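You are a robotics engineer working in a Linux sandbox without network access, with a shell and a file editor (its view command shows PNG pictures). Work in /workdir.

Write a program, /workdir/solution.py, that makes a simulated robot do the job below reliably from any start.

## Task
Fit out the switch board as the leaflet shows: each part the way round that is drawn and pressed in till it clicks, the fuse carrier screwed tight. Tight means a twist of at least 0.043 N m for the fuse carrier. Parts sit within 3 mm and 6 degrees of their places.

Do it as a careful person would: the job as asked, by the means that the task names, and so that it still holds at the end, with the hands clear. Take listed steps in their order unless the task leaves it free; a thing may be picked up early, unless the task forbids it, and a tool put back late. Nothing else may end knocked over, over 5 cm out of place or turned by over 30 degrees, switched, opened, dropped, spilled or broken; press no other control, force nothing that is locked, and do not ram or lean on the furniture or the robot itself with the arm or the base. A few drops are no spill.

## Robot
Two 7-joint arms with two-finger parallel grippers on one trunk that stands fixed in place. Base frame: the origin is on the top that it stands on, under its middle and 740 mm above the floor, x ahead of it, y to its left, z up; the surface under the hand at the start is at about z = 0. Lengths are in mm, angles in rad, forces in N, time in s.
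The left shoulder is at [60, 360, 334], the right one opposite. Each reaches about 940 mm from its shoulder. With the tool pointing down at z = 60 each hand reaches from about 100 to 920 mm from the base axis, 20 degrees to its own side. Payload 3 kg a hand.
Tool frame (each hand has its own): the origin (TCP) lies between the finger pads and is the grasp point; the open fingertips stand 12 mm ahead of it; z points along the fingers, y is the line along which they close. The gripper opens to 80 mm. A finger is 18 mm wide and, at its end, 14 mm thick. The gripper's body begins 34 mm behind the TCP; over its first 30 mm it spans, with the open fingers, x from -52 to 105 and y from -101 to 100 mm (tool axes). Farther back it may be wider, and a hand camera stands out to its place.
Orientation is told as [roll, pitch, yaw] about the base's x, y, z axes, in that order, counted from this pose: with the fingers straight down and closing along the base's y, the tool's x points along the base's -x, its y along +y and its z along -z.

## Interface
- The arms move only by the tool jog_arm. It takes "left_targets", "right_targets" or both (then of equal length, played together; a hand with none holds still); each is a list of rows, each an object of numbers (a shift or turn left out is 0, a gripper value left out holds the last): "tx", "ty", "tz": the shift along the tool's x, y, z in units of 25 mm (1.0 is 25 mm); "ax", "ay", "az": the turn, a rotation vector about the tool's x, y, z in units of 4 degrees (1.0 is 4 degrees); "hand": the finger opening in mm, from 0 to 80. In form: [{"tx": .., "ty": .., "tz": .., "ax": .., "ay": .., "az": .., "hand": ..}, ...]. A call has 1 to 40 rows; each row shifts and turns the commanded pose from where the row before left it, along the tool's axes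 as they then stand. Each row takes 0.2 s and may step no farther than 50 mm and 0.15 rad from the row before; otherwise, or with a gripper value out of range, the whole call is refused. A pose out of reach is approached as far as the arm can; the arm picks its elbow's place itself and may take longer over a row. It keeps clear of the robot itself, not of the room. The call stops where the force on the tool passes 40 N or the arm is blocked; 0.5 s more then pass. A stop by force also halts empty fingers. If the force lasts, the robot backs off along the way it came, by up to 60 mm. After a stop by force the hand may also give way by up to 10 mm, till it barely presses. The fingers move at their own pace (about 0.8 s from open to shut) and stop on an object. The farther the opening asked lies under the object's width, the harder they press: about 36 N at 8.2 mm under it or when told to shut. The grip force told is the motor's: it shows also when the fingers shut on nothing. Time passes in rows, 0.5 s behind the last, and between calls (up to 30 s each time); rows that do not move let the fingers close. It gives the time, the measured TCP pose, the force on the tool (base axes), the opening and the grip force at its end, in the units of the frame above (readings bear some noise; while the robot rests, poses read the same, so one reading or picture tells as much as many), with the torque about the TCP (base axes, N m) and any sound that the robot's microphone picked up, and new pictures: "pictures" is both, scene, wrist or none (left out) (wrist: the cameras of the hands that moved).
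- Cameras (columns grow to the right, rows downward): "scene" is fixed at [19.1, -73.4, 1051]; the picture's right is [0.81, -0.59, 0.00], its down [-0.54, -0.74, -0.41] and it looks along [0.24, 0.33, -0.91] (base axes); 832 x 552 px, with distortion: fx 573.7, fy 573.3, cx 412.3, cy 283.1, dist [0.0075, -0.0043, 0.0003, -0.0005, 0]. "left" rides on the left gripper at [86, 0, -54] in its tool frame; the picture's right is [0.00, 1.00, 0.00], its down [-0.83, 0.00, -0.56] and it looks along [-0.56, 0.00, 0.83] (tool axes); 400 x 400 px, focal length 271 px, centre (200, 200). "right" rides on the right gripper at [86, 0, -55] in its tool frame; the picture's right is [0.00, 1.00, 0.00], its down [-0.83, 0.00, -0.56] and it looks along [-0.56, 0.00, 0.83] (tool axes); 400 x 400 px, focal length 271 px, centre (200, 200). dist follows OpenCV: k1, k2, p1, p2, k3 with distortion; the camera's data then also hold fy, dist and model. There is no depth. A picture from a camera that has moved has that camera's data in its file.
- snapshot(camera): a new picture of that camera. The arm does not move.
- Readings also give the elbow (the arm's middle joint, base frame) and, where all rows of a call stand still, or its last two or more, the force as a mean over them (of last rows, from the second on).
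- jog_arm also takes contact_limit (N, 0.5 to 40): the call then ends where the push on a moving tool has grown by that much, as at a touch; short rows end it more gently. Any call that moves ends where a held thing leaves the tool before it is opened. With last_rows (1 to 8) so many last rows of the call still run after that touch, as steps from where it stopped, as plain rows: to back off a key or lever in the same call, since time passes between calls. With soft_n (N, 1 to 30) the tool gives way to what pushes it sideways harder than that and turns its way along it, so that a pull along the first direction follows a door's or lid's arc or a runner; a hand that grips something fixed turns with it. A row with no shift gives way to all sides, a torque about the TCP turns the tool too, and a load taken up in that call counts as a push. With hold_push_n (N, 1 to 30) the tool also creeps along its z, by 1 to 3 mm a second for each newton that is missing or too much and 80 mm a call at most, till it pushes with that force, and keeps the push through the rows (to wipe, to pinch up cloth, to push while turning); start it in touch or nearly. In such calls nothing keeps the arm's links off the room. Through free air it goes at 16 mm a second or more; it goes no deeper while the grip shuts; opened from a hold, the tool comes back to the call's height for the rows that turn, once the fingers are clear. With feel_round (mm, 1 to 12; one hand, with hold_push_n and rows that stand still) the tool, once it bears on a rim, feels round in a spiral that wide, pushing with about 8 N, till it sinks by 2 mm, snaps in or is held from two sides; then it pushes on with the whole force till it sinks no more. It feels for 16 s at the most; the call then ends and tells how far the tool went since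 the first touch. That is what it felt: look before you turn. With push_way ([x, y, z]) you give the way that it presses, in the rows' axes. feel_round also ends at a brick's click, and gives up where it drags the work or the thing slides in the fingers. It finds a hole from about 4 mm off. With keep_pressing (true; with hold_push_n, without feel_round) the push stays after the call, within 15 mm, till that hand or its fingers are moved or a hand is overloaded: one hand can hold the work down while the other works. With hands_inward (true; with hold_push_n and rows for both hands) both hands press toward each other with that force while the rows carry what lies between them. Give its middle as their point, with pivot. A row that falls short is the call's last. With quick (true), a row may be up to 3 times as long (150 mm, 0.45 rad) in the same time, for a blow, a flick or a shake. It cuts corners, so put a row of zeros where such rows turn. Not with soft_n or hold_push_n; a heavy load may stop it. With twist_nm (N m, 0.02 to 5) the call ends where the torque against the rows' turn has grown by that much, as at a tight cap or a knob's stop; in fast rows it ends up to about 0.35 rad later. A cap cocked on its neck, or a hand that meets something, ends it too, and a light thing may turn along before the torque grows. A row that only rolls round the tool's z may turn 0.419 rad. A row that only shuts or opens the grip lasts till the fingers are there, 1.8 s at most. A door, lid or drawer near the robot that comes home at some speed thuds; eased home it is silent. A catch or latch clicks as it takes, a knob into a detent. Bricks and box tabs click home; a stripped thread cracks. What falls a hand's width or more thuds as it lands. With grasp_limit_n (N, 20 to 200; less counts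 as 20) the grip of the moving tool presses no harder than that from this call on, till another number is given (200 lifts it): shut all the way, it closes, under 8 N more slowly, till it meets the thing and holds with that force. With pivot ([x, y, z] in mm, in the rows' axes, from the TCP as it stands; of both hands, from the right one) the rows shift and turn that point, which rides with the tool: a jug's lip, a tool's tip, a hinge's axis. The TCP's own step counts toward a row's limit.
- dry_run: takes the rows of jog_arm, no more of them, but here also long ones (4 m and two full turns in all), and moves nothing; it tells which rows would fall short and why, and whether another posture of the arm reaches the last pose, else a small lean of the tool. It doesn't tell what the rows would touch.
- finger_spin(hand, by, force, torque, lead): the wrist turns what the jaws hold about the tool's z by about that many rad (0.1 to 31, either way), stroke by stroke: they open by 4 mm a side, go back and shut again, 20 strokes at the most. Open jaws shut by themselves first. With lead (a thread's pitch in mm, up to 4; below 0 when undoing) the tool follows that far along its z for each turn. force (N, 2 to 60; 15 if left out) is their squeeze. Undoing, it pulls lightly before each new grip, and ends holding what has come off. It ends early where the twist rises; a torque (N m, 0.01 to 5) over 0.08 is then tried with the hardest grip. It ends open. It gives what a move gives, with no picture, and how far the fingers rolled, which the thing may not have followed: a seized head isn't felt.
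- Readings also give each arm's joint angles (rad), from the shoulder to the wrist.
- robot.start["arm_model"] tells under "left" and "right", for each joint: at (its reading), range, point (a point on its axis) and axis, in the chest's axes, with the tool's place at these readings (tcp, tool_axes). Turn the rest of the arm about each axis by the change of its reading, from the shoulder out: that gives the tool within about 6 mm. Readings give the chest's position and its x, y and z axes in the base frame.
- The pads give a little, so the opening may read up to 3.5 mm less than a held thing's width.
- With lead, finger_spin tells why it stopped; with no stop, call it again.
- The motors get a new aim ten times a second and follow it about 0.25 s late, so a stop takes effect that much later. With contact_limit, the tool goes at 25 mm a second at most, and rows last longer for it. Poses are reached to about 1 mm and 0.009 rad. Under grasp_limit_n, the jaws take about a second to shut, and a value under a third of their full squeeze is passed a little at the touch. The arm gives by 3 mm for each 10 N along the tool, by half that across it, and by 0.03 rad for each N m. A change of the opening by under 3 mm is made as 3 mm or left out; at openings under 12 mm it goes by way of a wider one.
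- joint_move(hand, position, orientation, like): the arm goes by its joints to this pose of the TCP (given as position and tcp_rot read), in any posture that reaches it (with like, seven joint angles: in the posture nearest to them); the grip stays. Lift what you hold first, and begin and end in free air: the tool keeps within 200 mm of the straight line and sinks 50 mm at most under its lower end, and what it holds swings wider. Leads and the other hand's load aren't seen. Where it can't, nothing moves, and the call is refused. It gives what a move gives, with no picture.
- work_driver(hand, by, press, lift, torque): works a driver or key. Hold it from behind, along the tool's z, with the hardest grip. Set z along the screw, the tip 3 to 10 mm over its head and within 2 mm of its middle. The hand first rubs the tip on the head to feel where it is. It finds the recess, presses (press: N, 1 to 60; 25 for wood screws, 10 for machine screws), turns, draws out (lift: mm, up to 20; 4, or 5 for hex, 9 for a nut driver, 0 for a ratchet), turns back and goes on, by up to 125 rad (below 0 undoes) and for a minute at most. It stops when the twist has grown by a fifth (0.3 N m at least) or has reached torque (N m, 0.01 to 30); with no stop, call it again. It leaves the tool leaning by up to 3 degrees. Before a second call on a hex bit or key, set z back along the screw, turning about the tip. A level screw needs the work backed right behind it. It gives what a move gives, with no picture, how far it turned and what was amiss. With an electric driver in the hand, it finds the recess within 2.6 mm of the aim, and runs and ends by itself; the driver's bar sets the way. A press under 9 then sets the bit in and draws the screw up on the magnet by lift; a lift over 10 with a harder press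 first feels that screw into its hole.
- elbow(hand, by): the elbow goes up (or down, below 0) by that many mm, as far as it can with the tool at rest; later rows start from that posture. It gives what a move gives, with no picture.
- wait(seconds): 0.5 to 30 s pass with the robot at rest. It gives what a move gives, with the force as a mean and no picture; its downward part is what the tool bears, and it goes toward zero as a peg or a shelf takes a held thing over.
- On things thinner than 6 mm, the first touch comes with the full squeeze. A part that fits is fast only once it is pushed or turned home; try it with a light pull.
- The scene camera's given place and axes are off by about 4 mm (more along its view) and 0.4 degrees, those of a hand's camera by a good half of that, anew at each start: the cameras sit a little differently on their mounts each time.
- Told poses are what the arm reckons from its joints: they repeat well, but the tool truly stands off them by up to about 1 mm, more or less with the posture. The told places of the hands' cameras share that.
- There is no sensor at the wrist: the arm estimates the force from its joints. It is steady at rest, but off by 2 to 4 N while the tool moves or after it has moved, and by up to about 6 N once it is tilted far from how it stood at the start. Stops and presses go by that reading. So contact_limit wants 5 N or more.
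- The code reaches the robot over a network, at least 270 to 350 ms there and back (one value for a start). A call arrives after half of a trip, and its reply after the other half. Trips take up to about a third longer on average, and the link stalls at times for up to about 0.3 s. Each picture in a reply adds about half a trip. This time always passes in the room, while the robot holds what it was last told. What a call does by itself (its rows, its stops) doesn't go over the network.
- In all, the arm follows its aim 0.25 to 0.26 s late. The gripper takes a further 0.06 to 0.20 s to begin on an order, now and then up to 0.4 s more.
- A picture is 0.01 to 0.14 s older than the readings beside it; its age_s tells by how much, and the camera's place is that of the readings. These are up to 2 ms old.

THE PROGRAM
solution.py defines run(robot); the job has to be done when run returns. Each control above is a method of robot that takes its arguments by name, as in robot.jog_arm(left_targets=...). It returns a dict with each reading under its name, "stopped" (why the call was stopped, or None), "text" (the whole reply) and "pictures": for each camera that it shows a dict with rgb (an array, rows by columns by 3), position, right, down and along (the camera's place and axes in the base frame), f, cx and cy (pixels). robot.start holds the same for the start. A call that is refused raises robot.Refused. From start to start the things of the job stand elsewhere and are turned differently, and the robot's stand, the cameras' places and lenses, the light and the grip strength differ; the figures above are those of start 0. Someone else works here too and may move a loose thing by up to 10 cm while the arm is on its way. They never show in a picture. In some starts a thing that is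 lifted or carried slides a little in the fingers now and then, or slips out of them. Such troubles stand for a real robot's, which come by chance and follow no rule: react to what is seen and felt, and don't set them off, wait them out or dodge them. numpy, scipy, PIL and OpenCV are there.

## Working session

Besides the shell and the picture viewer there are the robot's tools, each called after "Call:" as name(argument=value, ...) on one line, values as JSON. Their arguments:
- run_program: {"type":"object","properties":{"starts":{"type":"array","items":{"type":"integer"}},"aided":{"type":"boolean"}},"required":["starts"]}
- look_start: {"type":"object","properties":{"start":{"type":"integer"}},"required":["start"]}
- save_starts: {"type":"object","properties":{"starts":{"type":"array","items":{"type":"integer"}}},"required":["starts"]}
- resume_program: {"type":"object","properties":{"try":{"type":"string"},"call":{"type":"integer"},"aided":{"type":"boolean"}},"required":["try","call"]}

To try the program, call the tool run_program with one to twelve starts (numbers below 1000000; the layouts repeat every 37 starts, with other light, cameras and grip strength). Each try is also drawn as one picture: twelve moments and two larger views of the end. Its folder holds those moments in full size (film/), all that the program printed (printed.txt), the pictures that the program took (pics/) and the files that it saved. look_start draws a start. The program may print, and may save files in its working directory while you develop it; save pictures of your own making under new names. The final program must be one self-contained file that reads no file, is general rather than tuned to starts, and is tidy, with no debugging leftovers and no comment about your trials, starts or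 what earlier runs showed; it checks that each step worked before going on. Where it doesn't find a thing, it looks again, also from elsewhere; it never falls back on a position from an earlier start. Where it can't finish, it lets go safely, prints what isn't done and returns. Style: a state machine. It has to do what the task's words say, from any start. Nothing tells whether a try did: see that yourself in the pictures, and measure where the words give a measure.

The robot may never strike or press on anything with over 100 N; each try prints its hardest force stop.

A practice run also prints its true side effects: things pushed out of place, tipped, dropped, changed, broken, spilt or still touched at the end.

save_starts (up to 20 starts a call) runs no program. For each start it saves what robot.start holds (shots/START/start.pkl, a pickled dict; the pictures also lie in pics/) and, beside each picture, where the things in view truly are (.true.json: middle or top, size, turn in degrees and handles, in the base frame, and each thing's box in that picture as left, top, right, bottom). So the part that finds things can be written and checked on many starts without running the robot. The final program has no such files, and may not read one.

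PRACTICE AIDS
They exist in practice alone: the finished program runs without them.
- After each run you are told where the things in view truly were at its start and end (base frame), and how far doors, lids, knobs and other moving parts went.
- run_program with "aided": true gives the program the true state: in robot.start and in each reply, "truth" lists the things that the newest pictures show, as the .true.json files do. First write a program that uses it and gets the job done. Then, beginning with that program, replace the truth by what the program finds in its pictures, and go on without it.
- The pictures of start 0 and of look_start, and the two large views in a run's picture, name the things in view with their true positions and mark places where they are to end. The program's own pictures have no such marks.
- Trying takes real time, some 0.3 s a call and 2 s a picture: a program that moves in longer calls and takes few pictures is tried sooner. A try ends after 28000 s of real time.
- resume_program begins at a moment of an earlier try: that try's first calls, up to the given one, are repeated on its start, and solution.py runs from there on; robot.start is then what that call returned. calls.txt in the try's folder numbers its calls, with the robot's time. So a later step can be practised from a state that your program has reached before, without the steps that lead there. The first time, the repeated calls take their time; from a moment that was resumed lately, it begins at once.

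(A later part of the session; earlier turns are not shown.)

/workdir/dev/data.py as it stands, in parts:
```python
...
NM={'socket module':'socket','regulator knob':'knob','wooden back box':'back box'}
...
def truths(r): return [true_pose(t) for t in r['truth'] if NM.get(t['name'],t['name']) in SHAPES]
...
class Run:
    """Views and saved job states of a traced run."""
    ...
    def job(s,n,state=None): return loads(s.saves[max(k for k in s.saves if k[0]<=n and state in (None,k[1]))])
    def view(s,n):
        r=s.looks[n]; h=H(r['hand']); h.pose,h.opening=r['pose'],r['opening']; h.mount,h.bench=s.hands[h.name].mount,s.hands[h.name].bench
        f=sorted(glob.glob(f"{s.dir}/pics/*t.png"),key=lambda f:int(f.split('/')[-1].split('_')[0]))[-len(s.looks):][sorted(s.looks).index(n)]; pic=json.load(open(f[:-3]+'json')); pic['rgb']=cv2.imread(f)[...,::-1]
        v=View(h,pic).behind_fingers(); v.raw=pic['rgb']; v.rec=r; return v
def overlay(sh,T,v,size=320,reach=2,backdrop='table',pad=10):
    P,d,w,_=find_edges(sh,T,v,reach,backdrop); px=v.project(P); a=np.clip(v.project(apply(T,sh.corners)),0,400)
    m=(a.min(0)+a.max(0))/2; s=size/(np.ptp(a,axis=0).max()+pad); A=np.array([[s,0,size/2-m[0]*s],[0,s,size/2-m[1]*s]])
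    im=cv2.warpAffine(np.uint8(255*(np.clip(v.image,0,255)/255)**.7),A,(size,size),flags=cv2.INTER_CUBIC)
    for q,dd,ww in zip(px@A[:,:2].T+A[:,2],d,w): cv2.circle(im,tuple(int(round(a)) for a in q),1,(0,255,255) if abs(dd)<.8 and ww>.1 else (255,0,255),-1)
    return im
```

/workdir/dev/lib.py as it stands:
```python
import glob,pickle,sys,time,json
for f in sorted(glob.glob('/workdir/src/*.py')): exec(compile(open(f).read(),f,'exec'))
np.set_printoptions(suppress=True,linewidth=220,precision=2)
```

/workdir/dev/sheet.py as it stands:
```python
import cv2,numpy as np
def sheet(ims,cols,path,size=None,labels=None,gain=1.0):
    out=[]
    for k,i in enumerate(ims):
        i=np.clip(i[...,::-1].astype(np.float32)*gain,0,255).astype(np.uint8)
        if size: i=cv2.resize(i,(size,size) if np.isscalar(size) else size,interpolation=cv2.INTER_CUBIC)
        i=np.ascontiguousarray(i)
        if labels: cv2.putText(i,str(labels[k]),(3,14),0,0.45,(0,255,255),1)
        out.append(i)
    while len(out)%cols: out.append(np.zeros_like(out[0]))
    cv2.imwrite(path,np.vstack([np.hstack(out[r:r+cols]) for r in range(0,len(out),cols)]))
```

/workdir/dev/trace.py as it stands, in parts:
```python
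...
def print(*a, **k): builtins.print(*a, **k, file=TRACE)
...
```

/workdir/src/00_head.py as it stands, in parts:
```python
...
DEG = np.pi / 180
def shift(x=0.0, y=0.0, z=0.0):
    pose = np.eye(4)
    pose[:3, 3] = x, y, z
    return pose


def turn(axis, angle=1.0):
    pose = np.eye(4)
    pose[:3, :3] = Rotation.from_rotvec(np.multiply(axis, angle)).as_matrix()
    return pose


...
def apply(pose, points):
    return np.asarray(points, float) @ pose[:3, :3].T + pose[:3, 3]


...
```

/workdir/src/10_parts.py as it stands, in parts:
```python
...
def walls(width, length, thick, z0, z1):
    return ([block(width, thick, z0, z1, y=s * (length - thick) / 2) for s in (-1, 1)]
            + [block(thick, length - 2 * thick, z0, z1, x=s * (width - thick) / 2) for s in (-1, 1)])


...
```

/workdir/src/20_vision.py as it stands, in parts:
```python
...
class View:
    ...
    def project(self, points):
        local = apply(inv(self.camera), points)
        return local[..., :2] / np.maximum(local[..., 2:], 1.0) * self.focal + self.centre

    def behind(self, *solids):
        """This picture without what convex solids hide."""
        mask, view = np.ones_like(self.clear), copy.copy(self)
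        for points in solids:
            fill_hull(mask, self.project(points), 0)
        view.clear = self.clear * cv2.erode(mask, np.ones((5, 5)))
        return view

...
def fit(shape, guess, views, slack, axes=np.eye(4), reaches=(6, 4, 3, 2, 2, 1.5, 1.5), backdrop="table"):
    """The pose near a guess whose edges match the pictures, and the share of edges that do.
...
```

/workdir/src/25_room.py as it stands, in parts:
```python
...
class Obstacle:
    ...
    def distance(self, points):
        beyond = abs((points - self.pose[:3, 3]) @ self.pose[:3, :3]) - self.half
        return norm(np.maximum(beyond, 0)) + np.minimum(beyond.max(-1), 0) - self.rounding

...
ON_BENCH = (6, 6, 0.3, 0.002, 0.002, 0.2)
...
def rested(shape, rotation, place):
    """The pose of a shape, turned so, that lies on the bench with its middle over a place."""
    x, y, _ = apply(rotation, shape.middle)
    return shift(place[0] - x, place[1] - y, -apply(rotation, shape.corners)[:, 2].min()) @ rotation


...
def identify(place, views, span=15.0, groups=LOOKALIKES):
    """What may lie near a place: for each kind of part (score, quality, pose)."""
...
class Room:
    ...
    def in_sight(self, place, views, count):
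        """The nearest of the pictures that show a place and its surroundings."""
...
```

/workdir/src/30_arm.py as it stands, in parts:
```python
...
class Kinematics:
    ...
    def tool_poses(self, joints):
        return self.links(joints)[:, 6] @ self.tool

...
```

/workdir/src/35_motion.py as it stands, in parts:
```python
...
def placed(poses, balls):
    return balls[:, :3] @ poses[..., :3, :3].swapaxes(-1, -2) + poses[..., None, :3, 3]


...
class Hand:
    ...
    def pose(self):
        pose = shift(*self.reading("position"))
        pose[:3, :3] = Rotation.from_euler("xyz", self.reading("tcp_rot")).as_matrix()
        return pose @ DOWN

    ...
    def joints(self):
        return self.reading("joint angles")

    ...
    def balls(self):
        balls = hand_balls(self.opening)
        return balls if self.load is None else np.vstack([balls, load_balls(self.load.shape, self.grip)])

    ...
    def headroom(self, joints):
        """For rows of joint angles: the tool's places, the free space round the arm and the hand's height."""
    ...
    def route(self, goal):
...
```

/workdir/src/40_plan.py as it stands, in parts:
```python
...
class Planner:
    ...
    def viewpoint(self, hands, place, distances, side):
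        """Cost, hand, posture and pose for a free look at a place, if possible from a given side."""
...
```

```bash
cd /workdir && python3 dev/show.py 027_start46 425 | cut -c1-160 | head -60; python3 dev/show.py 027_start47 | cut -c1-160 | head -50; cat dev/moved.py
```

```text
== 027_start46
  Fe
#429  #429 follow white switch False [ 0.1 -0.59] [0. 0. 0.] 0.0 []
#429 FETCH: the white switch is not where it was
  Re Lo
#436  #436 follow white switch False [0.09 0.26] [0. 0. 0.] 0.0 []
#436 CHOOSE: no white switch is in sight
  Re Su Fe Ha Se Fe Ha In
#525  felt [ 0.7 0.49 6.35 0.01 -0. -0.01]
  Ve:swit Fe In Ve:regu Fe In Ve:sock Fe Se Fe Ha In
#627  pressed [ 0.22 0.2 0.79 0. -0. -0. ]
  Ve:swit Pr Ve:swit Fe
#656  #656 follow pilot lamp False [0.15 0.23] [0. 0. 0.] 0.0 
#656 FETCH: the pilot lamp is not where it was
  Re Lo
#666  #666 follow pilot lamp False [0.16 0.1 ] [0. 0. 0.] 0.0 
#666 CHOOSE: no pilot lamp is in sight
  Re Su
#666 CHOOSE: no pilot lamp is in sight
  Re Su Fe
#718  #718 follow pilot lamp False [0.04 0.08] [0. 0. 0.] 0.0 []
#718 FETCH: the pilot lamp is not where it was
  Re Lo
#724  #724 follow pilot lamp False [0.06 0.2 ] [0. 0. 0.] 0.0 []
#724 CHOOSE: no pilot lamp is in sight
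  Re Su
#724 CHOOSE: no pilot lamp is in sight
  Re Su Fe
#777  #777 follow pilot lamp False [ 0.15 -0.59] [0. 0. 0.] 0.0 []
#777 FETCH: the pilot lamp is not where it was
  Re Lo
#784  #784 follow pilot lamp False [0.11 0.08] [0. 0. 0.] 0.0 []
#784 CHOOSE: no pilot lamp is in sight
  Re Su Fe
#812  #812 follow pilot lamp False [ 0.19 -0.1 ] [0. 0. 0.] 0.0 []
#812 FETCH: the pilot lamp is not where it was
  Re Lo
#819  #819 follow pilot lamp False [0.12 0.32] [0. 0. 0.] 0.0 []
  Fe
#822  #822 follow pilot lamp False [0.14 0.22] [0. 0. 0.] 0.0 
#822 FETCH: the pilot lamp is not where it was
  Re Su
#844  #844 follow pilot lamp False [0.14 0.56] [0. 0. 0.] 0.0 
  Fe
#848  #848 follow pilot lamp False [ 0.12 -0.58] [0. 0. 0.] 0.0 []
#848 FETCH: the pilot lamp is not where it was
  Re Lo
#854  #854 follow pilot lamp False [ 0.16 -0.22] [0. 0. 0.] 0.0 []
  Fe
#858  #858 follow pilot lamp False [0.09 0.31] [0. 0. 0.] 0.0 
#858 FETCH: the pilot lamp is not where it was
  Re Lo
#864  #864 follow pilot lamp False [0.1 0.43] [0. 0. 0.] 0.0 
#864 CHOOSE: no pilot lamp is in sight
  Re Su Fe
#889  #889 follow pilot lamp False [ 0.08 -0.68] [0. 0. 0.] 0.0 []
#889 FETCH: the pilot lamp is not where it was
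  Re Lo
#896  #896 follow pilot lamp False [ 0.13 -0.04] [0. 0. 0.] 0.0 []
  Fe
== 027_start47
  Ri Su Fe In
#37 INSERT: the left arm has no free way
  Re In Ve:plat Fe Ha In Ve:swit Fe Se Fe Ha In Ve:swit Fe Se Fe Ha In Ve:swit Fe
#211 FETCH: the right hand touched something on its way to the white switch
  Re Lo Fe
#229 FETCH: the right hand touched something on its way to the white switch
  Re Lo Fe Se Fe Ha In Ve:swit Fe
#306  #306 jog_arm stopped in row 5 (right hand): the held thing left the tool; the commanded pose is now the {} F [-1.2, 0.7, -2.5] w 35.2
#306 FETCH: the fan regulator slipped out of the fingers
  Re Lo Fe
#315  #315 follow fan regulator False [ 0.4 -0.83] [0. 0. 0.] 0.0 
#315 FETCH: the fan regulator is not where it was
  Re Lo Fe
#329  #329 follow fan regulator False [ 0.4 -0.84] [0. 0. 0.] 0.0 
#329 FETCH: the fan regulator is not where it was
  Re Lo Fe
#343  #343 follow fan regulator False [ 0.4 -0.8] [0. 0. 0.] 0.0 
#343 FETCH: the fan regulator is not where it was
  Re Lo Fe
#353  #353 follow fan regulator False [ 0.39 -0.81] [0. 0. 0.] 0.0 
#353 FETCH: the fan regulator is not where it was
  Re Su
#379  #379 follow socket False [0.06 0.77] [0. 0. 0.] 0.0 []
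  Fe
#384  #384 follow fan regulator False [ 0.27 -0.72] [0. 0. 0.] 0.0 
#384 FETCH: the fan regulator is not where it was
  Re Lo Fe
#394  #394 follow fan regulator False [ 0.41 -0.85] [0. 0. 0.] 0.0 
#394 FETCH: the fan regulator is not where it was
  Re Lo Fe
#404 FETCH: the right arm has no free way
  Re Fe
#411  #411 follow fan regulator False [ 0.38 -0.87] [0. 0. 0.] 0.0 
#411 FETCH: the fan regulator is not where it was
  Re Lo Fe
#424 FETCH: the right arm has no free way
  Re Su
#448  #448 follow socket False [ 0.07 -0.51] [0. 0. 0.] 0.0 []
  Fe
#451  #451 follow fan regulator False [ 0.4 -0.84] [0. 0. 0.] 0.0 
#451 FETCH: the fan regulator is not where it was
  Re Lo Fe
#470  #470 follow fan regulator False [ 0.3 -0.72] [0. 0. 0.] 0.0 
#470 FETCH: the fan regulator is not where it was
  Re Lo Fe
#487  #487 follow fan regulator False [ 0.4 -0.49] [0. 0. 0.] 0.0 
  Se Fe
#500  #500 follow fan regulator False [ 0.41 -0.84] [0. 0. 0.] 0.0 
#500 FETCH: the fan regulator is not where it was
"""things that truly moved between looks while no hand held or neared them"""
exec(open('dev/data.py').read())
for d in sorted(glob.glob(f'runs/{sys.argv[1]}*')):
    R=Run(d.split('/')[-1]); last={}; out=[]
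    for n in sorted(R.looks):
        r=R.looks[n]
        for t in r['truth'] or []:
            if t['name'] in('white switch','key cap','drive') or t['centre'][2]>40 and t['name'] not in('leaflet','key chart'): continue
            if sum(u['name']==t['name'] for u in r['truth'])>1: continue
            c=np.array(t['centre'])
            if t['name'] in last and norm(c-last[t['name']][1])>4:
                n0=last[t['name']][0]; k=NM.get(t['name'],t['name'])
                if not any(R.looks[m]['load'] in (k,'board') for m in R.looks if n0<=m<=n): out.append(f"{t['name']} #{n0}-{n} {last[t['name']][1]}->{c}")
            last[t['name']]=n,c
    print(d,out)
```

```bash
cd /workdir && grep -n "things\|way " runs/027_start44/trace.txt | cut -c1-420 | head -24
```

```text
3:   things back box 308,79; grid plate 403,370; socket 441,56; fuse stand 213,334; fan regulator 409,223; white switch 164,-272; charging port 131,-84; pilot lamp 316,-113; white switch 217,-75; fuse holder 313,-192; red switch 101,-11; white switch 86,92; white switch 455,-366; knob 169,58; fuse carrier 305,222 clutter 9
4:   way 3.0 grid plate [404. 370.   7.] left INSERT tilt 0 w 33.6 cpu 4.3
28:   way 1.7 white switch [217. -76.  11.] left SET_DOWN tilt 8 w 48.0 cpu 8.7
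35:   way 0.2 white switch [ 210. -161.   11.] left HAND_OVER tilt 0 w 40.0 cpu 4.2
56:   way 2.6 white switch [87. 92. 11.] right SET_DOWN tilt 33 w 48.0 cpu 3.1
63:   way 0.2 white switch [ 411. -158.   11.] left HAND_OVER tilt 0 w 40.0 cpu 0.1
83:   way 2.9 white switch [ 164. -273.   11.] left SET_DOWN tilt 24 w 48.0 cpu 2.3
88:SET_DOWN: the left arm refused a move: it found no way there; nothing moved
93:   way 0.2 white switch [419. -81.  11.] left HAND_OVER tilt 0 w 40.0 cpu 0.1
113:   way 8.8 white switch [ 455. -366.   22.] right SET_DOWN tilt 0 w 40.0 cpu 1.0
121:   things board 305,77; socket 441,56; fuse stand 213,334; fan regulator 409,223; charging port 131,-84; pilot lamp 316,-113; fuse holder 313,-192; red switch 101,-11; knob 169,58; fuse carrier 305,222 clutter 9
125:   things board 305,78; socket 442,56; fuse stand 213,335; fan regulator 409,223; charging port 131,-83; pilot lamp 316,-112; fuse holder 312,-192; red switch 101,-11; knob 168,59; fuse carrier 305,223; white switch 454,-365 clutter 10
126:   way 9.4 white switch [ 454. -366.   22.] right SET_DOWN tilt 0 w 40.0 cpu 1.3
130:   way 9.3 white switch [ 454. -366.   22.] left SET_DOWN tilt 16 w 44.0 cpu 1.3
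137:   things board 305,78; socket 442,56; fuse stand 213,335; fan regulator 409,223; charging port 131,-83; pilot lamp 316,-112; fuse holder 312,-192; red switch 101,-11; knob 168,59; fuse carrier 305,223; white switch 505,13 clutter 10
138:   way 7.0 white switch [506.  13.  22.] left SET_DOWN tilt 0 w 40.0 cpu 1.1
145:   things board 305,78; socket 442,56; fuse stand 213,335; fan regulator 409,223; charging port 131,-83; pilot lamp 315,-112; fuse holder 312,-192; red switch 101,-10; knob 168,59; fuse carrier 304,223 clutter 12
149:   things board 305,78; socket 442,56; fuse stand 213,334; fan regulator 409,223; charging port 131,-83; pilot lamp 315,-113; fuse holder 313,-192; red switch 101,-11; knob 168,59; fuse carrier 304,222 clutter 11
153:   things board 305,78; socket 442,56; fuse stand 214,334; fan regulator 409,223; charging port 131,-83; pilot lamp 315,-113; fuse holder 312,-192; red switch 101,-11; knob 167,59; fuse carrier 305,222 clutter 15
157:   things board 305,78; socket 442,56; fuse stand 214,334; fan regulator 409,224; charging port 131,-83; pilot lamp 315,-113; fuse holder 313,-191; red switch 100,-11; knob 168,59; fuse carrier 305,223 clutter 14
161:   things board 305,78; socket 442,57; fuse stand 213,334; fan regulator 409,223; charging port 131,-84; pilot lamp 314,-111; fuse holder 312,-191; red switch 100,-11; knob 167,58; fuse carrier 304,222 clutter 9
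165:   things board 305,78; socket 441,57; fuse stand 212,334; fan regulator 409,223; charging port 131,-84; pilot lamp 315,-113; fuse holder 312,-192; red switch 101,-11; knob 168,58; fuse carrier 304,222 clutter 12
169:   things board 305,78; socket 442,56; fuse stand 214,334; fan regulator 409,223; charging port 131,-83; pilot lamp 316,-112; fuse holder 312,-192; red switch 101,-11; knob 168,58; fuse carrier 303,223; white switch 500,203 clutter 11
170:   way 2.6 white switch [500. 204.  18.] right INSERT tilt 0 w 46.0 cpu 0.0
```

```bash
cd /workdir && cat > /tmp/a.py <<'E'
exec(open('dev/data.py').read())
R=Run('027_start44'); j=R.job(40,'CHOOSE'); room=j.room
print([ (l.pose@shift(-l.half[0],0,l.half[2]))[:3,3] for l in room.leaflets], room.edge)
ns=sorted(R.looks)[:11]; vs=[R.view(n) for n in ns]
ims=[]
for v in vs[4:8]+vs[7:]:
    pass
order=[v for v in vs if v.hand.name=='right']
for v in order:
    im=v.raw.copy()
    for p in [(480,-246,11),(455,-366,11)]:
        q=v.project(np.array(p)); cv2.circle(im,tuple(int(a) for a in q),22,(255,0,255),1)
    for l in room.leaflets[1:]:
        f=l.pose@shift(-l.half[0],0,l.half[2]); a,b=v.project(apply(f,[(0,-210,0),(0,210,0)])); cv2.line(im,tuple(int(x) for x in a),tuple(int(x) for x in b),(0,255,255),1)
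    ims.append(im)
print([t for t in order[0].rec['truth'] if 'key' in t['name']])
sheet(ims[:2]+[R.view(221).raw],3,'/tmp/a.png',size=500)
E
python3 /tmp/a.py | cut -c1-1500
```

```text
[array([ 430., 1557.,    0.]), array([495.,  55.,   0.]), array([ 438., -437.,    0.])] 457.0
[{'name': 'key cap', 'centre': [306.0, -345.0, 7.0], 'size': [18.0, 18.0, 14.0], 'yaw': -113.0, 'tilt': 0, 'foot_top_z': [0.0, 14.0]}, {'name': 'key cap', 'centre': [253.0, -344.0, 7.0], 'size': [18.0, 18.0, 14.0], 'yaw': 158.0, 'tilt': 0, 'foot_top_z': [0.0, 14.0]}]
```

View /tmp/a.png

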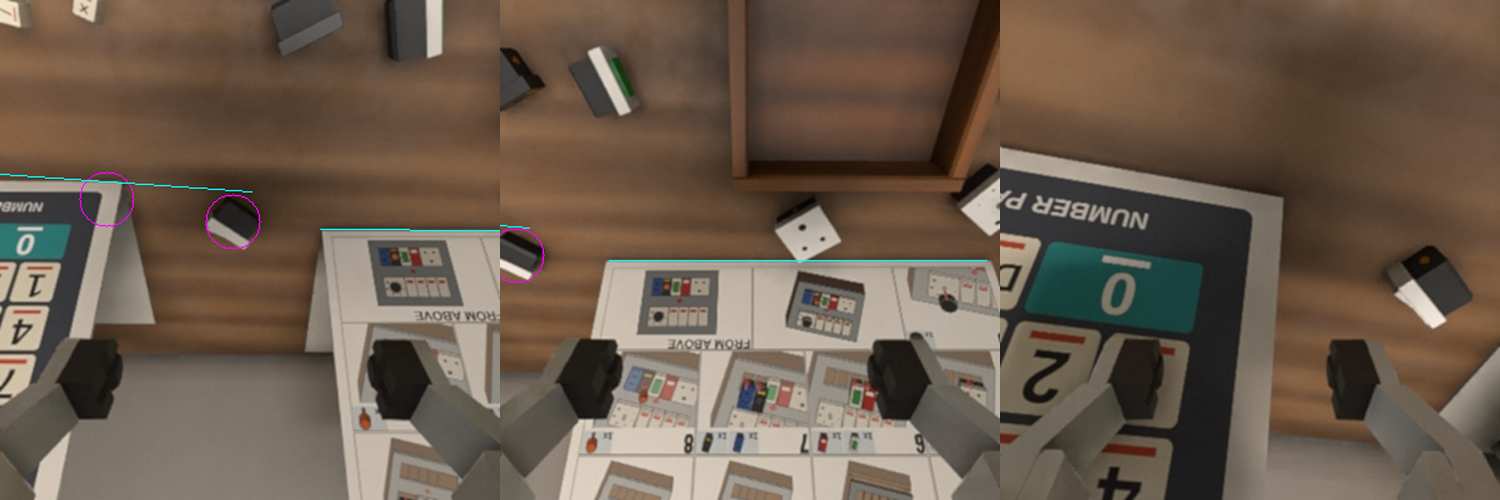

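```bash
cd /workdir && python3 dev/show.py 027_start47 296 316 -v; cat > /tmp/a.py <<'E'
exec(open('dev/data.py').read())
ims=[]
for name,n,kind in [('027_start47',315,'fan regulator'),('027_start47',384,'fan regulator'),('027_start41',269,'fan regulator'),('027_start41',682,'knob'),('027_start43',679,'fuse carrier'),('027_start43',736,'knob'),('027_start43',104,'back box'),('027_start43',65,'socket')]:
    R=Run(name); j=R.job(n-1); v=R.view(n)
    t=[t for t in j.room.things if t.kind==kind][0]
    if kind=='back box':
        h=[h for h in j.hands if h.load][0]; v=v.behind(*[apply(v.tool @ h.grip, p) for p, _ in h.load.shape.solids])
    pose,sup=fit(t.shape,rested(t.shape,t.pose,t.middle),[v],ON_BENCH,reaches=(8,6,4,3,2,1.5,1.5))
    tr=[p for k,p in truths(v.rec) if k==kind]
    print(name,n,kind,round(sup,2),apply(pose,t.shape.middle),[(x['centre'],x['yaw'],x['tilt']) for x in v.rec['truth'] if NM.get(x['name'],x['name'])==kind],pose[2,:3])
    ims.append(overlay(t.shape,pose,v,size=350,pad=20))
sheet(ims,4,'/tmp/a.png')
E
python3 /tmp/a.py | cut -c1-1500
```

```text
== 027_start47
#296 586s VERIFY white switch
 #297 follow board True [0.72] [-0.22 -0.18 0.14] 0.1 
 seen 0.5729166666666666 [ 0.15 -0.08 0.79 0. -0. -0. ] True
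 way 0.7 fan regulator [172. 104. 21.] right INSERT tilt 0 w 46.0 cpu 0.1
#297 586s FETCH fan regulator
 #301 follow fan regulator True [ 0.78 -0.83] [ 0.93 -0.53 0.68] 0.0 
 #303 follow fan regulator True [ 0.62 -0.74] [ 0.13 -0.11 0.06] 0.1 
 #306 jog_arm stopped in row 5 (right hand): the held thing left the tool; the commanded pose is now the {} F [-1.2, 0.7, -2.5] w 35.2
FETCH: the fan regulator slipped out of the fingers
#306 603s RECOVER fan regulator
#306 603s LOOK_AROUND fan regulator
 things board 418,132; fuse stand 262,385; fuse holder 210,319; pilot lamp 414,-178; red switch 191,-3; charging port 488,-90; knob 262,193; fuse carrier 199,256; socket 608,352; fan regulat
 way 0.7 fan regulator [169. 102. 22.] right INSERT tilt 0 w 46.0 cpu 0.1
#312 612s FETCH fan regulator
 #315 follow fan regulator False [ 0.4 -0.83] [0. 0. 0.] 0.0 
FETCH: the fan regulator is not where it was
#315 620s RECOVER fan regulator
#315 620s LOOK_AROUND fan regulator
 things board 418,132; fuse stand 262,385; fuse holder 210,320; pilot lamp 414,-178; red switch 191,-3; charging port 488,-90; knob 262,192; fuse carrier 199,254; socket 608,352; fan regulat
 way 0.7 fan regulator [169. 101. 22.] right INSERT tilt 0 w 46.0 cpu 0.1
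027_start47 315 fan regulator 0.4 [169.2  101.42  21.77] [([169.0, 101.0, 22.0], 164.0, 0)] [-0.  0.  1.]
027_start47 384 fan regulator 0.27 [169.35 101.35  21.62] [([169.0, 101.0, 22.0], 164.0, 0)] [-0.  0.  1.]
027_start41 269 fan regulator 0.36 [198.5   80.5   21.57] [([198.0, 81.0, 22.0], -144.0, 0)] [-0.  0.  1.]
027_start41 682 knob 0.42 [430.7   18.84   7.92] [([432.0, 19.0, 8.0], 11.0, 0)] [0. 0. 1.]
027_start43 679 fuse carrier 0.33 [141.94 691.65   7.92] [([155.0, 692.0, 8.0], -36.0, 90)] [ 1.  0. -0.]
027_start43 736 knob 0.41 [275.01 554.85   7.91] [([274.0, 555.0, 8.0], 19.0, 0)] [-0.  0.  1.]
027_start43 104 back box 0.37 [480.01 222.03  25.05] [([490.0, 209.0, 25.0], 88.0, 0)] [-0.  0.  1.]
027_start43 65 socket 0.66 [360.1  258.98  16.03] [([360.0, 258.0, 16.0], 51.0, 0)] [-0. -0.  1.]
```

View /tmp/a.png

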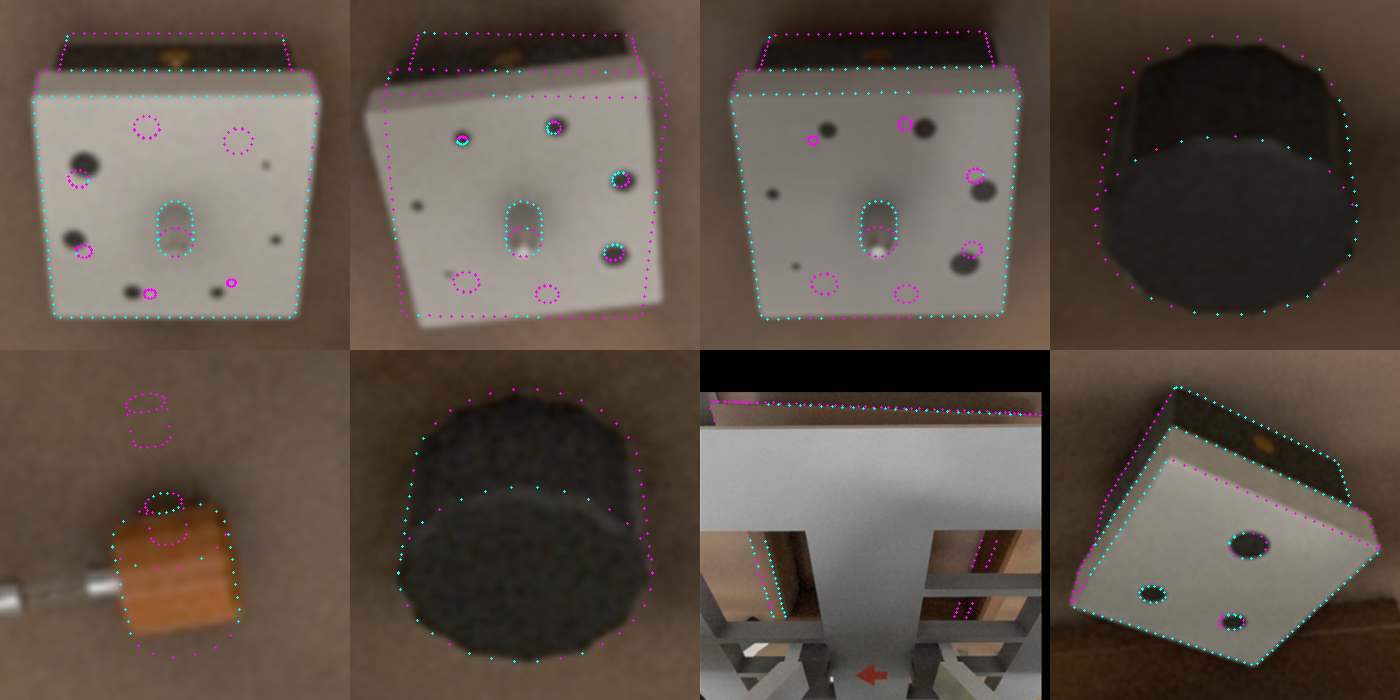

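```bash
cd /workdir && grep -n "things\|way " runs/027_start46/trace.txt | cut -c1-400 | head -22; python3 dev/show.py 027_start46 355 364 -v; sed -n '360,368p' runs/027_start46/calls.txt | cut -c1-330; cat > /tmp/a.py <<'E'
exec(open('dev/data.py').read())
for d in sorted(glob.glob('runs/02[67]*')):
    R=Run(d.split('/')[-1]); j=R.job(40,'CHOOSE'); room=j.room
    T={t['name']:(t['centre'],t['yaw'],t['size']) for n in sorted(R.looks)[:11] for t in R.looks[n]['truth'] if t['name'] in('leaflet','key chart')}
    print(d,[((l.pose@shift(-l.half[0],0,l.half[2]))[:2,3].round().tolist(), round(np.arctan2(-l.pose[0,1],l.pose[1,1])/DEG)) for l in room.leaflets[1:]], room.edge, T)
E
python3 /tmp/a.py; ls runs | tr '\n' ' '; cat dev/det.py
```

```text
3:   things back box 414,457; grid plate 420,672; socket 283,305; fan regulator 373,268; fuse stand 261,684; white switch 230,374; white switch 186,432; white switch 372,156; pilot lamp 539,90; red switch 403,72; charging port 111,233; fuse holder 495,180; white switch 381,812; knob 292,214; fuse carrier 187,690 clutter 23
4:   way 1.8 white switch [373. 157.  11.] right SET_DOWN tilt 0 w 40.0 cpu 8.8
11:   way 3.2 pilot lamp [539.  91.  11.] left SET_DOWN tilt 0 w 36.0 cpu 7.1
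18:   way 3.3 fuse holder [495. 180.  10.] left SET_DOWN tilt 0 w 48.0 cpu 5.3
25:   way 2.0 back box [414. 458.  25.] left SET_DOWN tilt 0 w 12.0 cpu 4.4
31:   way 0.1 grid plate [421. 673.   8.] left INSERT tilt 0 w 33.6 cpu 3.4
46:   way 0.9 white switch [229. 161.  11.] right HAND_OVER tilt 0 w 40.0 cpu 3.2
66:   way 0.2 white switch [381. 812.  18.] left INSERT tilt 0 w 46.0 cpu 0.1
73:   things socket 283,305; fan regulator 373,268; fuse stand 261,684; white switch 230,374; white switch 186,432; red switch 403,72; charging port 111,233; knob 292,214; fuse carrier 187,690; pilot lamp 430,-21; fuse holder 430,-110; board 499,166 clutter 23
74:   way 2.6 white switch [231. 374.  11.] right SET_DOWN tilt 24 w 40.0 cpu 2.3
80:   way 2.2 white switch [232. 373.  11.] right SET_DOWN tilt 24 w 40.0 cpu 2.3
87:   things socket 284,305; fan regulator 372,266; fuse stand 261,684; white switch 187,431; red switch 403,72; charging port 112,233; knob 291,213; fuse carrier 187,690; pilot lamp 430,-21; fuse holder 430,-110; board 499,166; white switch 328,388 clutter 23
88:   way 0.4 white switch [328. 389.  10.] right HAND_OVER tilt 0 w 40.0 cpu 0.1
108:   way 3.8 white switch [187. 431.  10.] left SET_DOWN tilt 53 w 40.0 cpu 1.0
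115:   way 0.3 white switch [232. 101.  11.] right HAND_OVER tilt 0 w 40.0 cpu 0.0
139:   things socket 285,307; fan regulator 373,267; fuse stand 261,684; red switch 401,70; charging port 111,233; knob 292,214; fuse carrier 187,690; pilot lamp 427,-21; fuse holder 428,-111; board 499,170; white switch 662,13 clutter 23
144:   things socket 285,307; fan regulator 373,267; fuse stand 261,684; red switch 401,70; charging port 111,233; knob 292,214; fuse carrier 187,690; pilot lamp 427,-21; fuse holder 428,-111; board 499,170 clutter 23
148:   things socket 284,307; fan regulator 373,267; fuse stand 261,684; red switch 402,71; charging port 111,233; knob 292,214; fuse carrier 187,690; pilot lamp 427,-22; fuse holder 428,-111; board 500,169; white switch 621,109 clutter 21
149:   way 4.1 white switch [622. 109.  11.] left SET_DOWN tilt 8 w 48.0 cpu 1.0
159:   things socket 284,306; fan regulator 372,267; fuse stand 261,684; red switch 402,71; charging port 111,233; knob 291,214; fuse carrier 186,690; pilot lamp 428,-21; fuse holder 428,-111; board 500,170; white switch 621,109 clutter 22
160:   way 1.7 white switch [622. 109.  11.] right HAND_OVER tilt 0 w 40.0 cpu 0.1
168:   things socket 284,306; fan regulator 372,267; fuse stand 261,684; red switch 402,71; charging port 111,233; knob 291,214; fuse carrier 186,690; pilot lamp 428,-21; fuse holder 428,-111; board 499,167 clutter 22
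== 027_start46
#355 724s FETCH white switch
 #359 follow white switch False [0. 0.43] [0. 0. 0.] 0.0 []
FETCH: the white switch is not where it was
#359 738s RECOVER white switch
#360 740s LOOK_AROUND white switch
 #363 joint_move stopped (right hand): the force on the tool passed its limit at 82 N (the readings are fro {} F [-1.4, 0.4, 0.1] w 61.9
LOOK_AROUND: the right arm was stopped: stopped (right hand): the force on the tool passed its limit at 82 N (the readings are from after the stop); the commanded pose is now the measured on
#363 749s RECOVER white switch
#363 749s SURVEY white switch
 things socket 284,306; fan regulator 372,267; fuse stand 261,684; red switch 402,71; charging port 111,233; knob 291,214; fuse carrier 186,690; pilot lamp 428,-21; fuse holder 428,-111; boa
 way 1.7 white switch [622. 109. 11.] right HAND_OVER tilt 0 w 40.0 cpu 0.1
360 740.2 s jog_arm
361 743.8 s joint_move
362 746.0 s joint_move
363 748.9 s joint_move
364 753.3 s joint_move
365 753.6 s snapshot
366 756.4 s joint_move
367 756.7 s snapshot
368 763.2 s joint_move
runs/026_start1 [([552.0, 130.0], 0), ([492.0, -500.0], 0)] 508.0 {'leaflet': ([642.0, 130.0, 133.0], -90.0, [420.0, 193.0, 265.0]), 'key chart': ([587.0, -510.0, 133.0], -90.0, [420.0, 193.0, 265.0])}
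runs/026_start2 [([549.0, 193.0], 2), ([492.0, -500.0], 0)] 508.0 {'leaflet': ([642.0, 197.0, 133.0], -88.0, [420.0, 193.0, 265.0]), 'key chart': ([587.0, -510.0, 133.0], -90.0, [420.0, 193.0, 265.0])}
runs/026_start3 [([555.0, 136.0], 0), ([492.0, -500.0], 0)] 508.0 {'leaflet': ([649.0, 134.0, 133.0], -91.0, [420.0, 193.0, 265.0]), 'key chart': ([587.0, -510.0, 133.0], -90.0, [420.0, 193.0, 265.0])}
runs/026_start5 [([492.0, -209.0], 0), ([546.0, 460.0], -4)] 808.0 {'key chart': ([587.0, -210.0, 133.0], -90.0, [420.0, 193.0, 265.0]), 'leaflet': ([638.0, 449.0, 133.0], -94.0, [420.0, 193.0, 265.0])}
runs/027_start37 [([555.0, 286.0], 2), ([495.0, -410.0], 0)] 610.0 {'leaflet': ([647.0, 287.0, 133.0], -88.0, [420.0, 193.0, 265.0]), 'key chart': ([587.0, -410.0, 133.0], -90.0, [420.0, 193.0, 265.0])}
runs/027_start41 [([552.0, 232.0], 0), ([492.0, -410.0], 0)] 607.0 {'leaflet': ([644.0, 232.0, 133.0], -89.0, [420.0, 193.0, 265.0]), 'key chart': ([587.0, -410.0, 133.0], -90.0, [420.0, 193.0, 265.0])}
runs/027_start43 [([492.0, -113.0], 0), ([546.0, 529.0], 0)] 907.0 {'key chart': ([587.0, -110.0, 133.0], -90.0, [420.0, 193.0, 265.0]), 'leaflet': ([641.0, 530.0, 133.0], -90.0, [420.0, 193.0, 265.0])}
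runs/027_start44 [([495.0, 55.0], 0), ([438.0, -437.0], -4)] 457.0 {'leaflet': ([588.0, 55.0, 133.0], -90.0, [420.0, 193.0, 265.0])}
runs/027_start46 [([489.0, -209.0], -1), ([546.0, 481.0], 0)] 808.0 {'key chart': ([587.0, -210.0, 133.0], -90.0, [420.0, 193.0, 265.0]), 'leaflet': ([643.0, 479.0, 133.0], -90.0, [420.0, 193.0, 265.0])}
runs/027_start47 [([549.0, 121.0], -3), ([495.0, -437.0], 0)] 508.0 {'leaflet': ([641.0, 117.0, 133.0], -93.0, [420.0, 193.0, 265.0]), 'key chart': ([587.0, -510.0, 133.0], -90.0, [420.0, 193.0, 265.0])}
002_start1 004_start1 005_start1 006_start1 007_start1 008_start1 009_start0 009_start11 009_start15 009_start2 009_start5 009_start6 010_start0 011_start0 012_start0 013_start0 014_start0 015_start0 016_start15 017_start21 017_start8 018_start21 019_start21 020_start21 021_start8 022_start8 023_start8 024_start8 025_start1 025_start5 026_start1 026_start2 026_start3 026_start5 027_start37 027_start41 027_start43 027_start44 027_start46 027_start47 exec(open('dev/data.py').read())
import time,glob
def test(path,draw=True):
    L,hs=load(path); S=[r for r in L if r['tag']=='survey']; vs=[r['v'].cover_fingers() for r in S]; t0=time.time()
    for h in hs.values():
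        own=[v for v in vs if v.hand is h]
        if own: calibrate(h,own)
    room=Room([(60,360,334),(60,-360,334)],(0,0,1100)); t1=time.time()
    b=find_box(vs); p=find_plate(vs,16.); t2=time.time()
    room.things=[Thing(k,T) for k,T in (('back box',b),('grid plate',p)) if T is not None]
    edge=room.chart_furniture(vs); D=room.chart_parts(vs,SMALL_PARTS,edge); t3=time.time()
    print(path,'edge',edge,'leaf',[apply(o.pose,(-165,0,85))[:2].round().tolist() for o in room.leaflets[1:]],'t %.1f %.1f %.1f'%(t1-t0,t2-t1,t3-t2),len(D),'clutter',len(room.clutter),'mounts',*[h.mount[:3,3] for h in hs.values()])
    T={}
    for r in S:
        for n,P in truths(r): T[n,tuple(P[:3,3].round())]=P
    left=list(SMALL_PARTS)+['back box','grid plate']; out=[]
    for t in room.things:
        left.remove(t.kind); c=[(norm(apply(P,SHAPES[n].middle)-t.middle),n,P) for (n,_),P in T.items()]; d,n,P=min(c,key=lambda a:a[0])
        q=[r[t.kind] for m,r in D if t.kind in r and r[t.kind][2] is t.pose]; q='q%.2f'%q[0][1] if q else ''
        ang=norm(twist(P,t.pose)[3:])/DEG
        if n in('knob','fuse carrier'): ang=np.arccos(np.clip(P[:3,2]@t.pose[:3,2],-1,1))/DEG
        if n in('back box','pilot lamp','charging port'): ang=min(ang,norm(twist(P@turn(Z,np.pi),t.pose)[3:])/DEG)
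        if n=='fuse stand': ang=abs((ang+45)%90-45)
        out.append(f'{t.kind[:9]} {q} '+('?%s'%t.middle[:2].round() if d>25 else '%.1f %.0f'%(d,ang)+('' if n==t.kind else ' IS '+n)+(' !!' if d>3 or ang>8 else '')))
    print('  ','; '.join(out),'MISSING' if left else '',left or '')
    rest=[(m[:2].round().tolist(),k,round(r[k][0]),float(round(r[k][1],2))) for m,r in D if all(norm(m-t.middle)>20 for t in room.things) for k in [max(r,key=lambda k:r[k][0])] if r[k][1]>.35]
    print('   rest',rest[:6])
    ch=Chart(vs,10.); im=np.exp(ch.mean(ch.tints[...,0]))[...,None]*np.array([90,90,90])*ch.known[...,None]; im=np.ascontiguousarray(np.uint8(np.clip(im,0,255))); im[ch.bare()]//=np.array([1,2,4],np.uint8)
    for o,c in [(t.obstacle(),(0,255,0)) for t in room.things]+[(o,(255,0,0)) for o in room.clutter]+[(o,(0,0,255)) for o in room.leaflets]:
        q=o.corners(); q=np.c_[(q[:,1]-ch.YS[0])/3,(q[:,0]-ch.XS[0])/3]; cv2.polylines(im,[cv2.convexHull(np.int32(q))],True,c,1)
    return im[::-1,::-1]
if __name__=='__main__':
    ims=[test(p) for a in sys.argv[1:] for p in sorted(glob.glob(f'runs/{a}/log.pkl'))]
    sheet(ims,3,'tmp/a.png')
```

```bash
cd /workdir && python3 dev/show.py 027_start46 455 495 -v | cut -c1-150; cat > /tmp/a.py <<'E'
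exec(open('dev/data.py').read())
R=Run('027_start46'); j=R.job(363,'RECOVER'); h=j.hands[0] if j.hands[0].name=='right' else j.hands[1]
print(h.pose,h.joints); b=h.balls(); c=placed(h.pose,b); print('hand max x',(c[:,0]+b[:,3]).max(), h.headroom(h.joints[None]))
L=h.arm.balls(h.joints[None])[0]; print(np.c_[L,h.arm.ball_radius].round())
j0=R.job(360,'LOOK_AROUND'); print(j0.hands[0].pose[:3,3], h.snags[-1], h.arm.tool_poses(h.snags[-1][None])[0])
ims=[]
ns=sorted(R.looks)[:11]; vs=[R.view(n) for n in ns]
near=j.room.in_sight(np.array([207,242,10.]),vs,3)
for v in near:
    im=v.raw.copy(); q=v.project(np.array([207,242,11.])); cv2.circle(im,tuple(int(a) for a in q),28,(255,0,255),1); ims.append(im)
print({k:(round(r[0]),round(r[1],2)) for k,r in identify(np.array([207,242,10.]),near).items()})
ims+=[R.view(656).raw,R.view(359).raw,R.view(163).raw]
j=R.job(655); print([(t.kind,t.middle,t.pose[2,:3]) for t in j.room.things if t.kind=='pilot lamp'],[x for x in R.looks[656]['truth'] if 'lamp' in x['name']])
sheet(ims,3,'/tmp/a.png')
E
python3 /tmp/a.py
```

```text
== 027_start46
#459 976s FETCH white switch
 #464 follow white switch True [ 0.7 -0.82] [ 0.02 -1.48 0.53] 1.3 
 #466 follow white switch True [ 0.52 -0.61] [-0.1 -0.22 -0.08] 0.3 
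#469 1002s HAND_OVER white switch
 #472 grip [0.75] [-1.41 -0.13 0.3 ] [-0.19 2.04 0.06]
 #483 grip [ 0.53 0.63 -0.16] [-1.73 0.04 -2.24] [-0.21 28.61 0.08]
 fits [ 0.75 0.62 0.63 0.53 0.53 0.53 0.53 0.28 0.35 0.2 0.19 0.4 0.25 0.63 0.26 0.39 0.24 0.37 0.39 0.29 0.33 0.33 0.27 0.15 0.35 0.17 0.4 0.08 0.4 0
 0.63 0.53 0.3 0.39 0.38 0.41 0.27 0.29 0.2 0.2 0.21 0.27 0.38 0.33 0.41 0.25 0.53 0.29 0.36 0.53 0.37 0.29 0.34 0.14 0.35 0.18 0.26 0.26 0.28 0.32 0.
#483 1028s SET_DOWN white switch
 #486 grip [ 0.51 0.7 -0.65] [ 1.43 -0.02 2.42] [ -0.08 -28.21 -0.11]
 #488 jog_arm stopped in row 4 (left hand): the force on the tool changed by as much as was asked; the c {} F [-0.2, 0.7, 3.0] w 45.0
 way 0.2 white switch [429. -21. 10.] right HAND_OVER tilt 0 w 40.0 cpu 0.0
#490 1047s FETCH white switch
 #495 follow white switch True [ 0.65 -0.92] [ 0.05 -0.84 0.59] 0.8 
[[ -0.89  -0.38   0.26 596.  ]
 [ -0.37   0.92   0.1  -15.6 ]
 [ -0.28  -0.01  -0.96 241.1 ]
 [  0.     0.     0.     1.  ]] [ 0.65  0.26 -0.08  2.07 -0.08  0.54  0.25]
hand max x 637.150056938195 (array([[595.66, -15.41, 240.46]]), array([17.07]), array([227.06]))
[[  99. -412.  334.   66.]
 [  21. -308.  334.   66.]
 [  79. -345.  426.   62.]
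 [  95. -333.  502.   62.]
 [ 111. -321.  579.   62.]
 [ 218. -310.  620.   62.]
 [ 163. -226.  618.   62.]
 [ 252. -227.  662.   58.]
 [ 296. -200.  614.   58.]
 [ 339. -173.  566.   58.]
 [ 474.  -88.  416.   58.]
 [ 334.  -93.  520.   52.]
 [ 384.  -62.  465.   52.]
 [ 433.  -31.  410.   52.]]
[ 363.4 -424.5  449.8] [ 0.81  0.43 -0.1   2.02 -0.08  0.35  0.28] [[ -0.81  -0.5    0.3  565.26]
 [ -0.47   0.87   0.17  76.85]
 [ -0.34   0.    -0.94 178.55]
 [  0.     0.     0.     1.  ]]
{'white switch': (907, np.float64(0.33)), 'pilot lamp': (1512, np.float64(0.56))}
[('pilot lamp', array([300.36,  30.24,  17.  ]), array([0., 0., 1.]))] [{'name': 'pilot lamp', 'centre': [302.0, 24.0, 18.0], 'size': [23.0, 46.0, 34.0], 'yaw': 119.0, 'tilt': 42, 'foot_top_z': [-2.0, 39.0]}]
```

View /tmp/a.png

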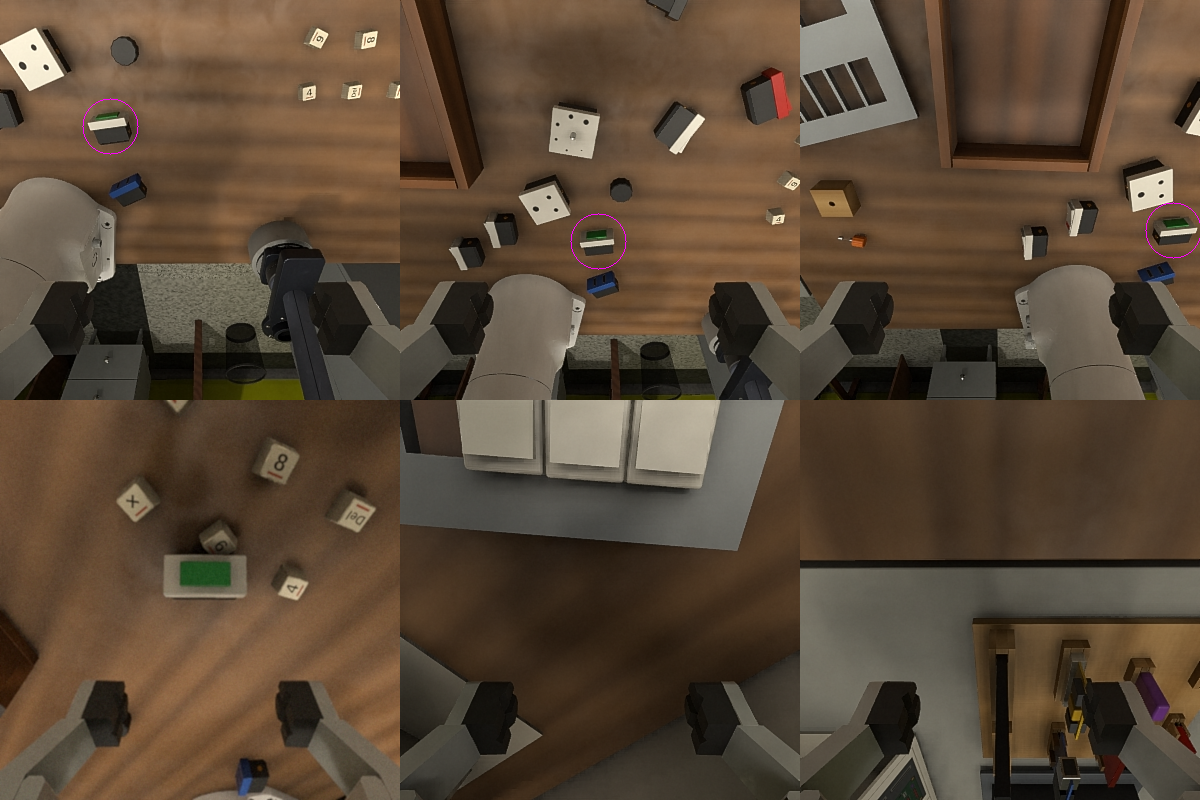

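```bash
cd /workdir && cat > /tmp/a.py <<'E'
exec(open('dev/data.py').read())
R=Run('027_start46'); j=R.job(360,'LOOK_AROUND'); j2=R.job(363,'RECOVER')
side = turn(Z, (0 + 50 * j.setbacks) * DEG)[:3, 0]
cost,h,q,pose=j.planner.viewpoint(j.hands, j.setback.place*(1,1,0),(190,240),side)
print(h.name,pose[:3,3],q, 'partner', h.partner.pose[:3,3])
print(len(h.partner.route(h.partner.parked)))
h.readings[h.partner.name+'_joint angles']=h.partner.parked
way=[h.joints]+h.route(q)
for a,b in zip(way,way[1:]):
    s=np.linspace(0,1,9)[:,None]; Q=a+(b-a)*s; P,f,l=h.headroom(Q); print(a,b)
    for qq,p,ff in zip(Q,P,f):
        T=h.arm.tool_poses(qq[None])[0]; bb=h.balls(); c=placed(T,bb); d=[(o.distance(c)-bb[:,3]).min() for o in j.room.leaflets[1:]+j.room.walls[:1]]
        print('  ',p.round(),round(ff),np.round(d))
j=R.job(483,'SET_DOWN')
caps={tuple(t['centre']) for r in R.looks.values() for t in r['truth'] if t['name']=='key cap'}
print([(c[:2],round(min(o.distance(np.array(c)) for o in j.room.clutter))) for c in sorted(caps)])
E
python3 /tmp/a.py
```

```text
right [565.25  76.87 178.54] [ 0.81  0.43 -0.1   2.02 -0.08  0.35  0.28] partner [629.2 102.7 144.1]
2
[-0.21 -0.8   0.    2.47  0.01  1.47 -0.01] [ 0.81  0.43 -0.1   2.02 -0.08  0.35  0.28]
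   [ 364. -424.  450.] 83 [345. 727. 303.]
   [ 424. -396.  439.] 111 [291. 674. 248.]
   [ 481. -354.  420.] 133 [238. 612. 194.]
   [ 530. -300.  395.] 131 [183. 541. 148.]
   [ 568. -234.  363.] 112 [131. 464. 112.]
   [ 592. -160.  324.] 72 [ 87. 385.  90.]
   [601. -81. 280.] 37 [ 52. 307.  84.]
   [592.  -1. 232.] 14 [ 29. 238.  91.]
   [565.  77. 179.] 15 [ 30. 179. 110.]
[((249.0, -49.0), -1), ((249.0, 4.0), 52), ((302.0, -48.0), 48), ((303.0, 6.0), 73), ((305.0, 3.0), 72), ((356.0, 5.0), 104), ((357.0, -105.0), -5), ((360.0, -50.0), 49)]
```

```bash
cd /workdir && ls runs/027_start46/film | tr '\n' ' '; cat runs/027_start46/printed.txt | cut -c1-300 | head; python3 -c "
import cv2,glob
f=sorted(glob.glob('runs/027_start46/film/*'));
a=[cv2.imread(x) for x in f]; print([x.shape for x in a][:3],[x.shape for x in a][-2:])
import numpy as np
cv2.imwrite('/tmp/a.png',np.hstack([cv2.resize(a[i],(750,500)) for i in (3,4)]))"
```

```text
00_0s.png 01_56s.png 02_126s.png 03_206s.png 04_324s.png 05_446s.png 06_695s.png 07_913s.png 08_1127s.png 09_1392s.png 10_1635s.png 11_1942s.png END #901 1942s fitted 8 cpu 172
[(400, 640, 3), (400, 640, 3), (400, 640, 3)] [(400, 640, 3), (400, 640, 3)]
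```

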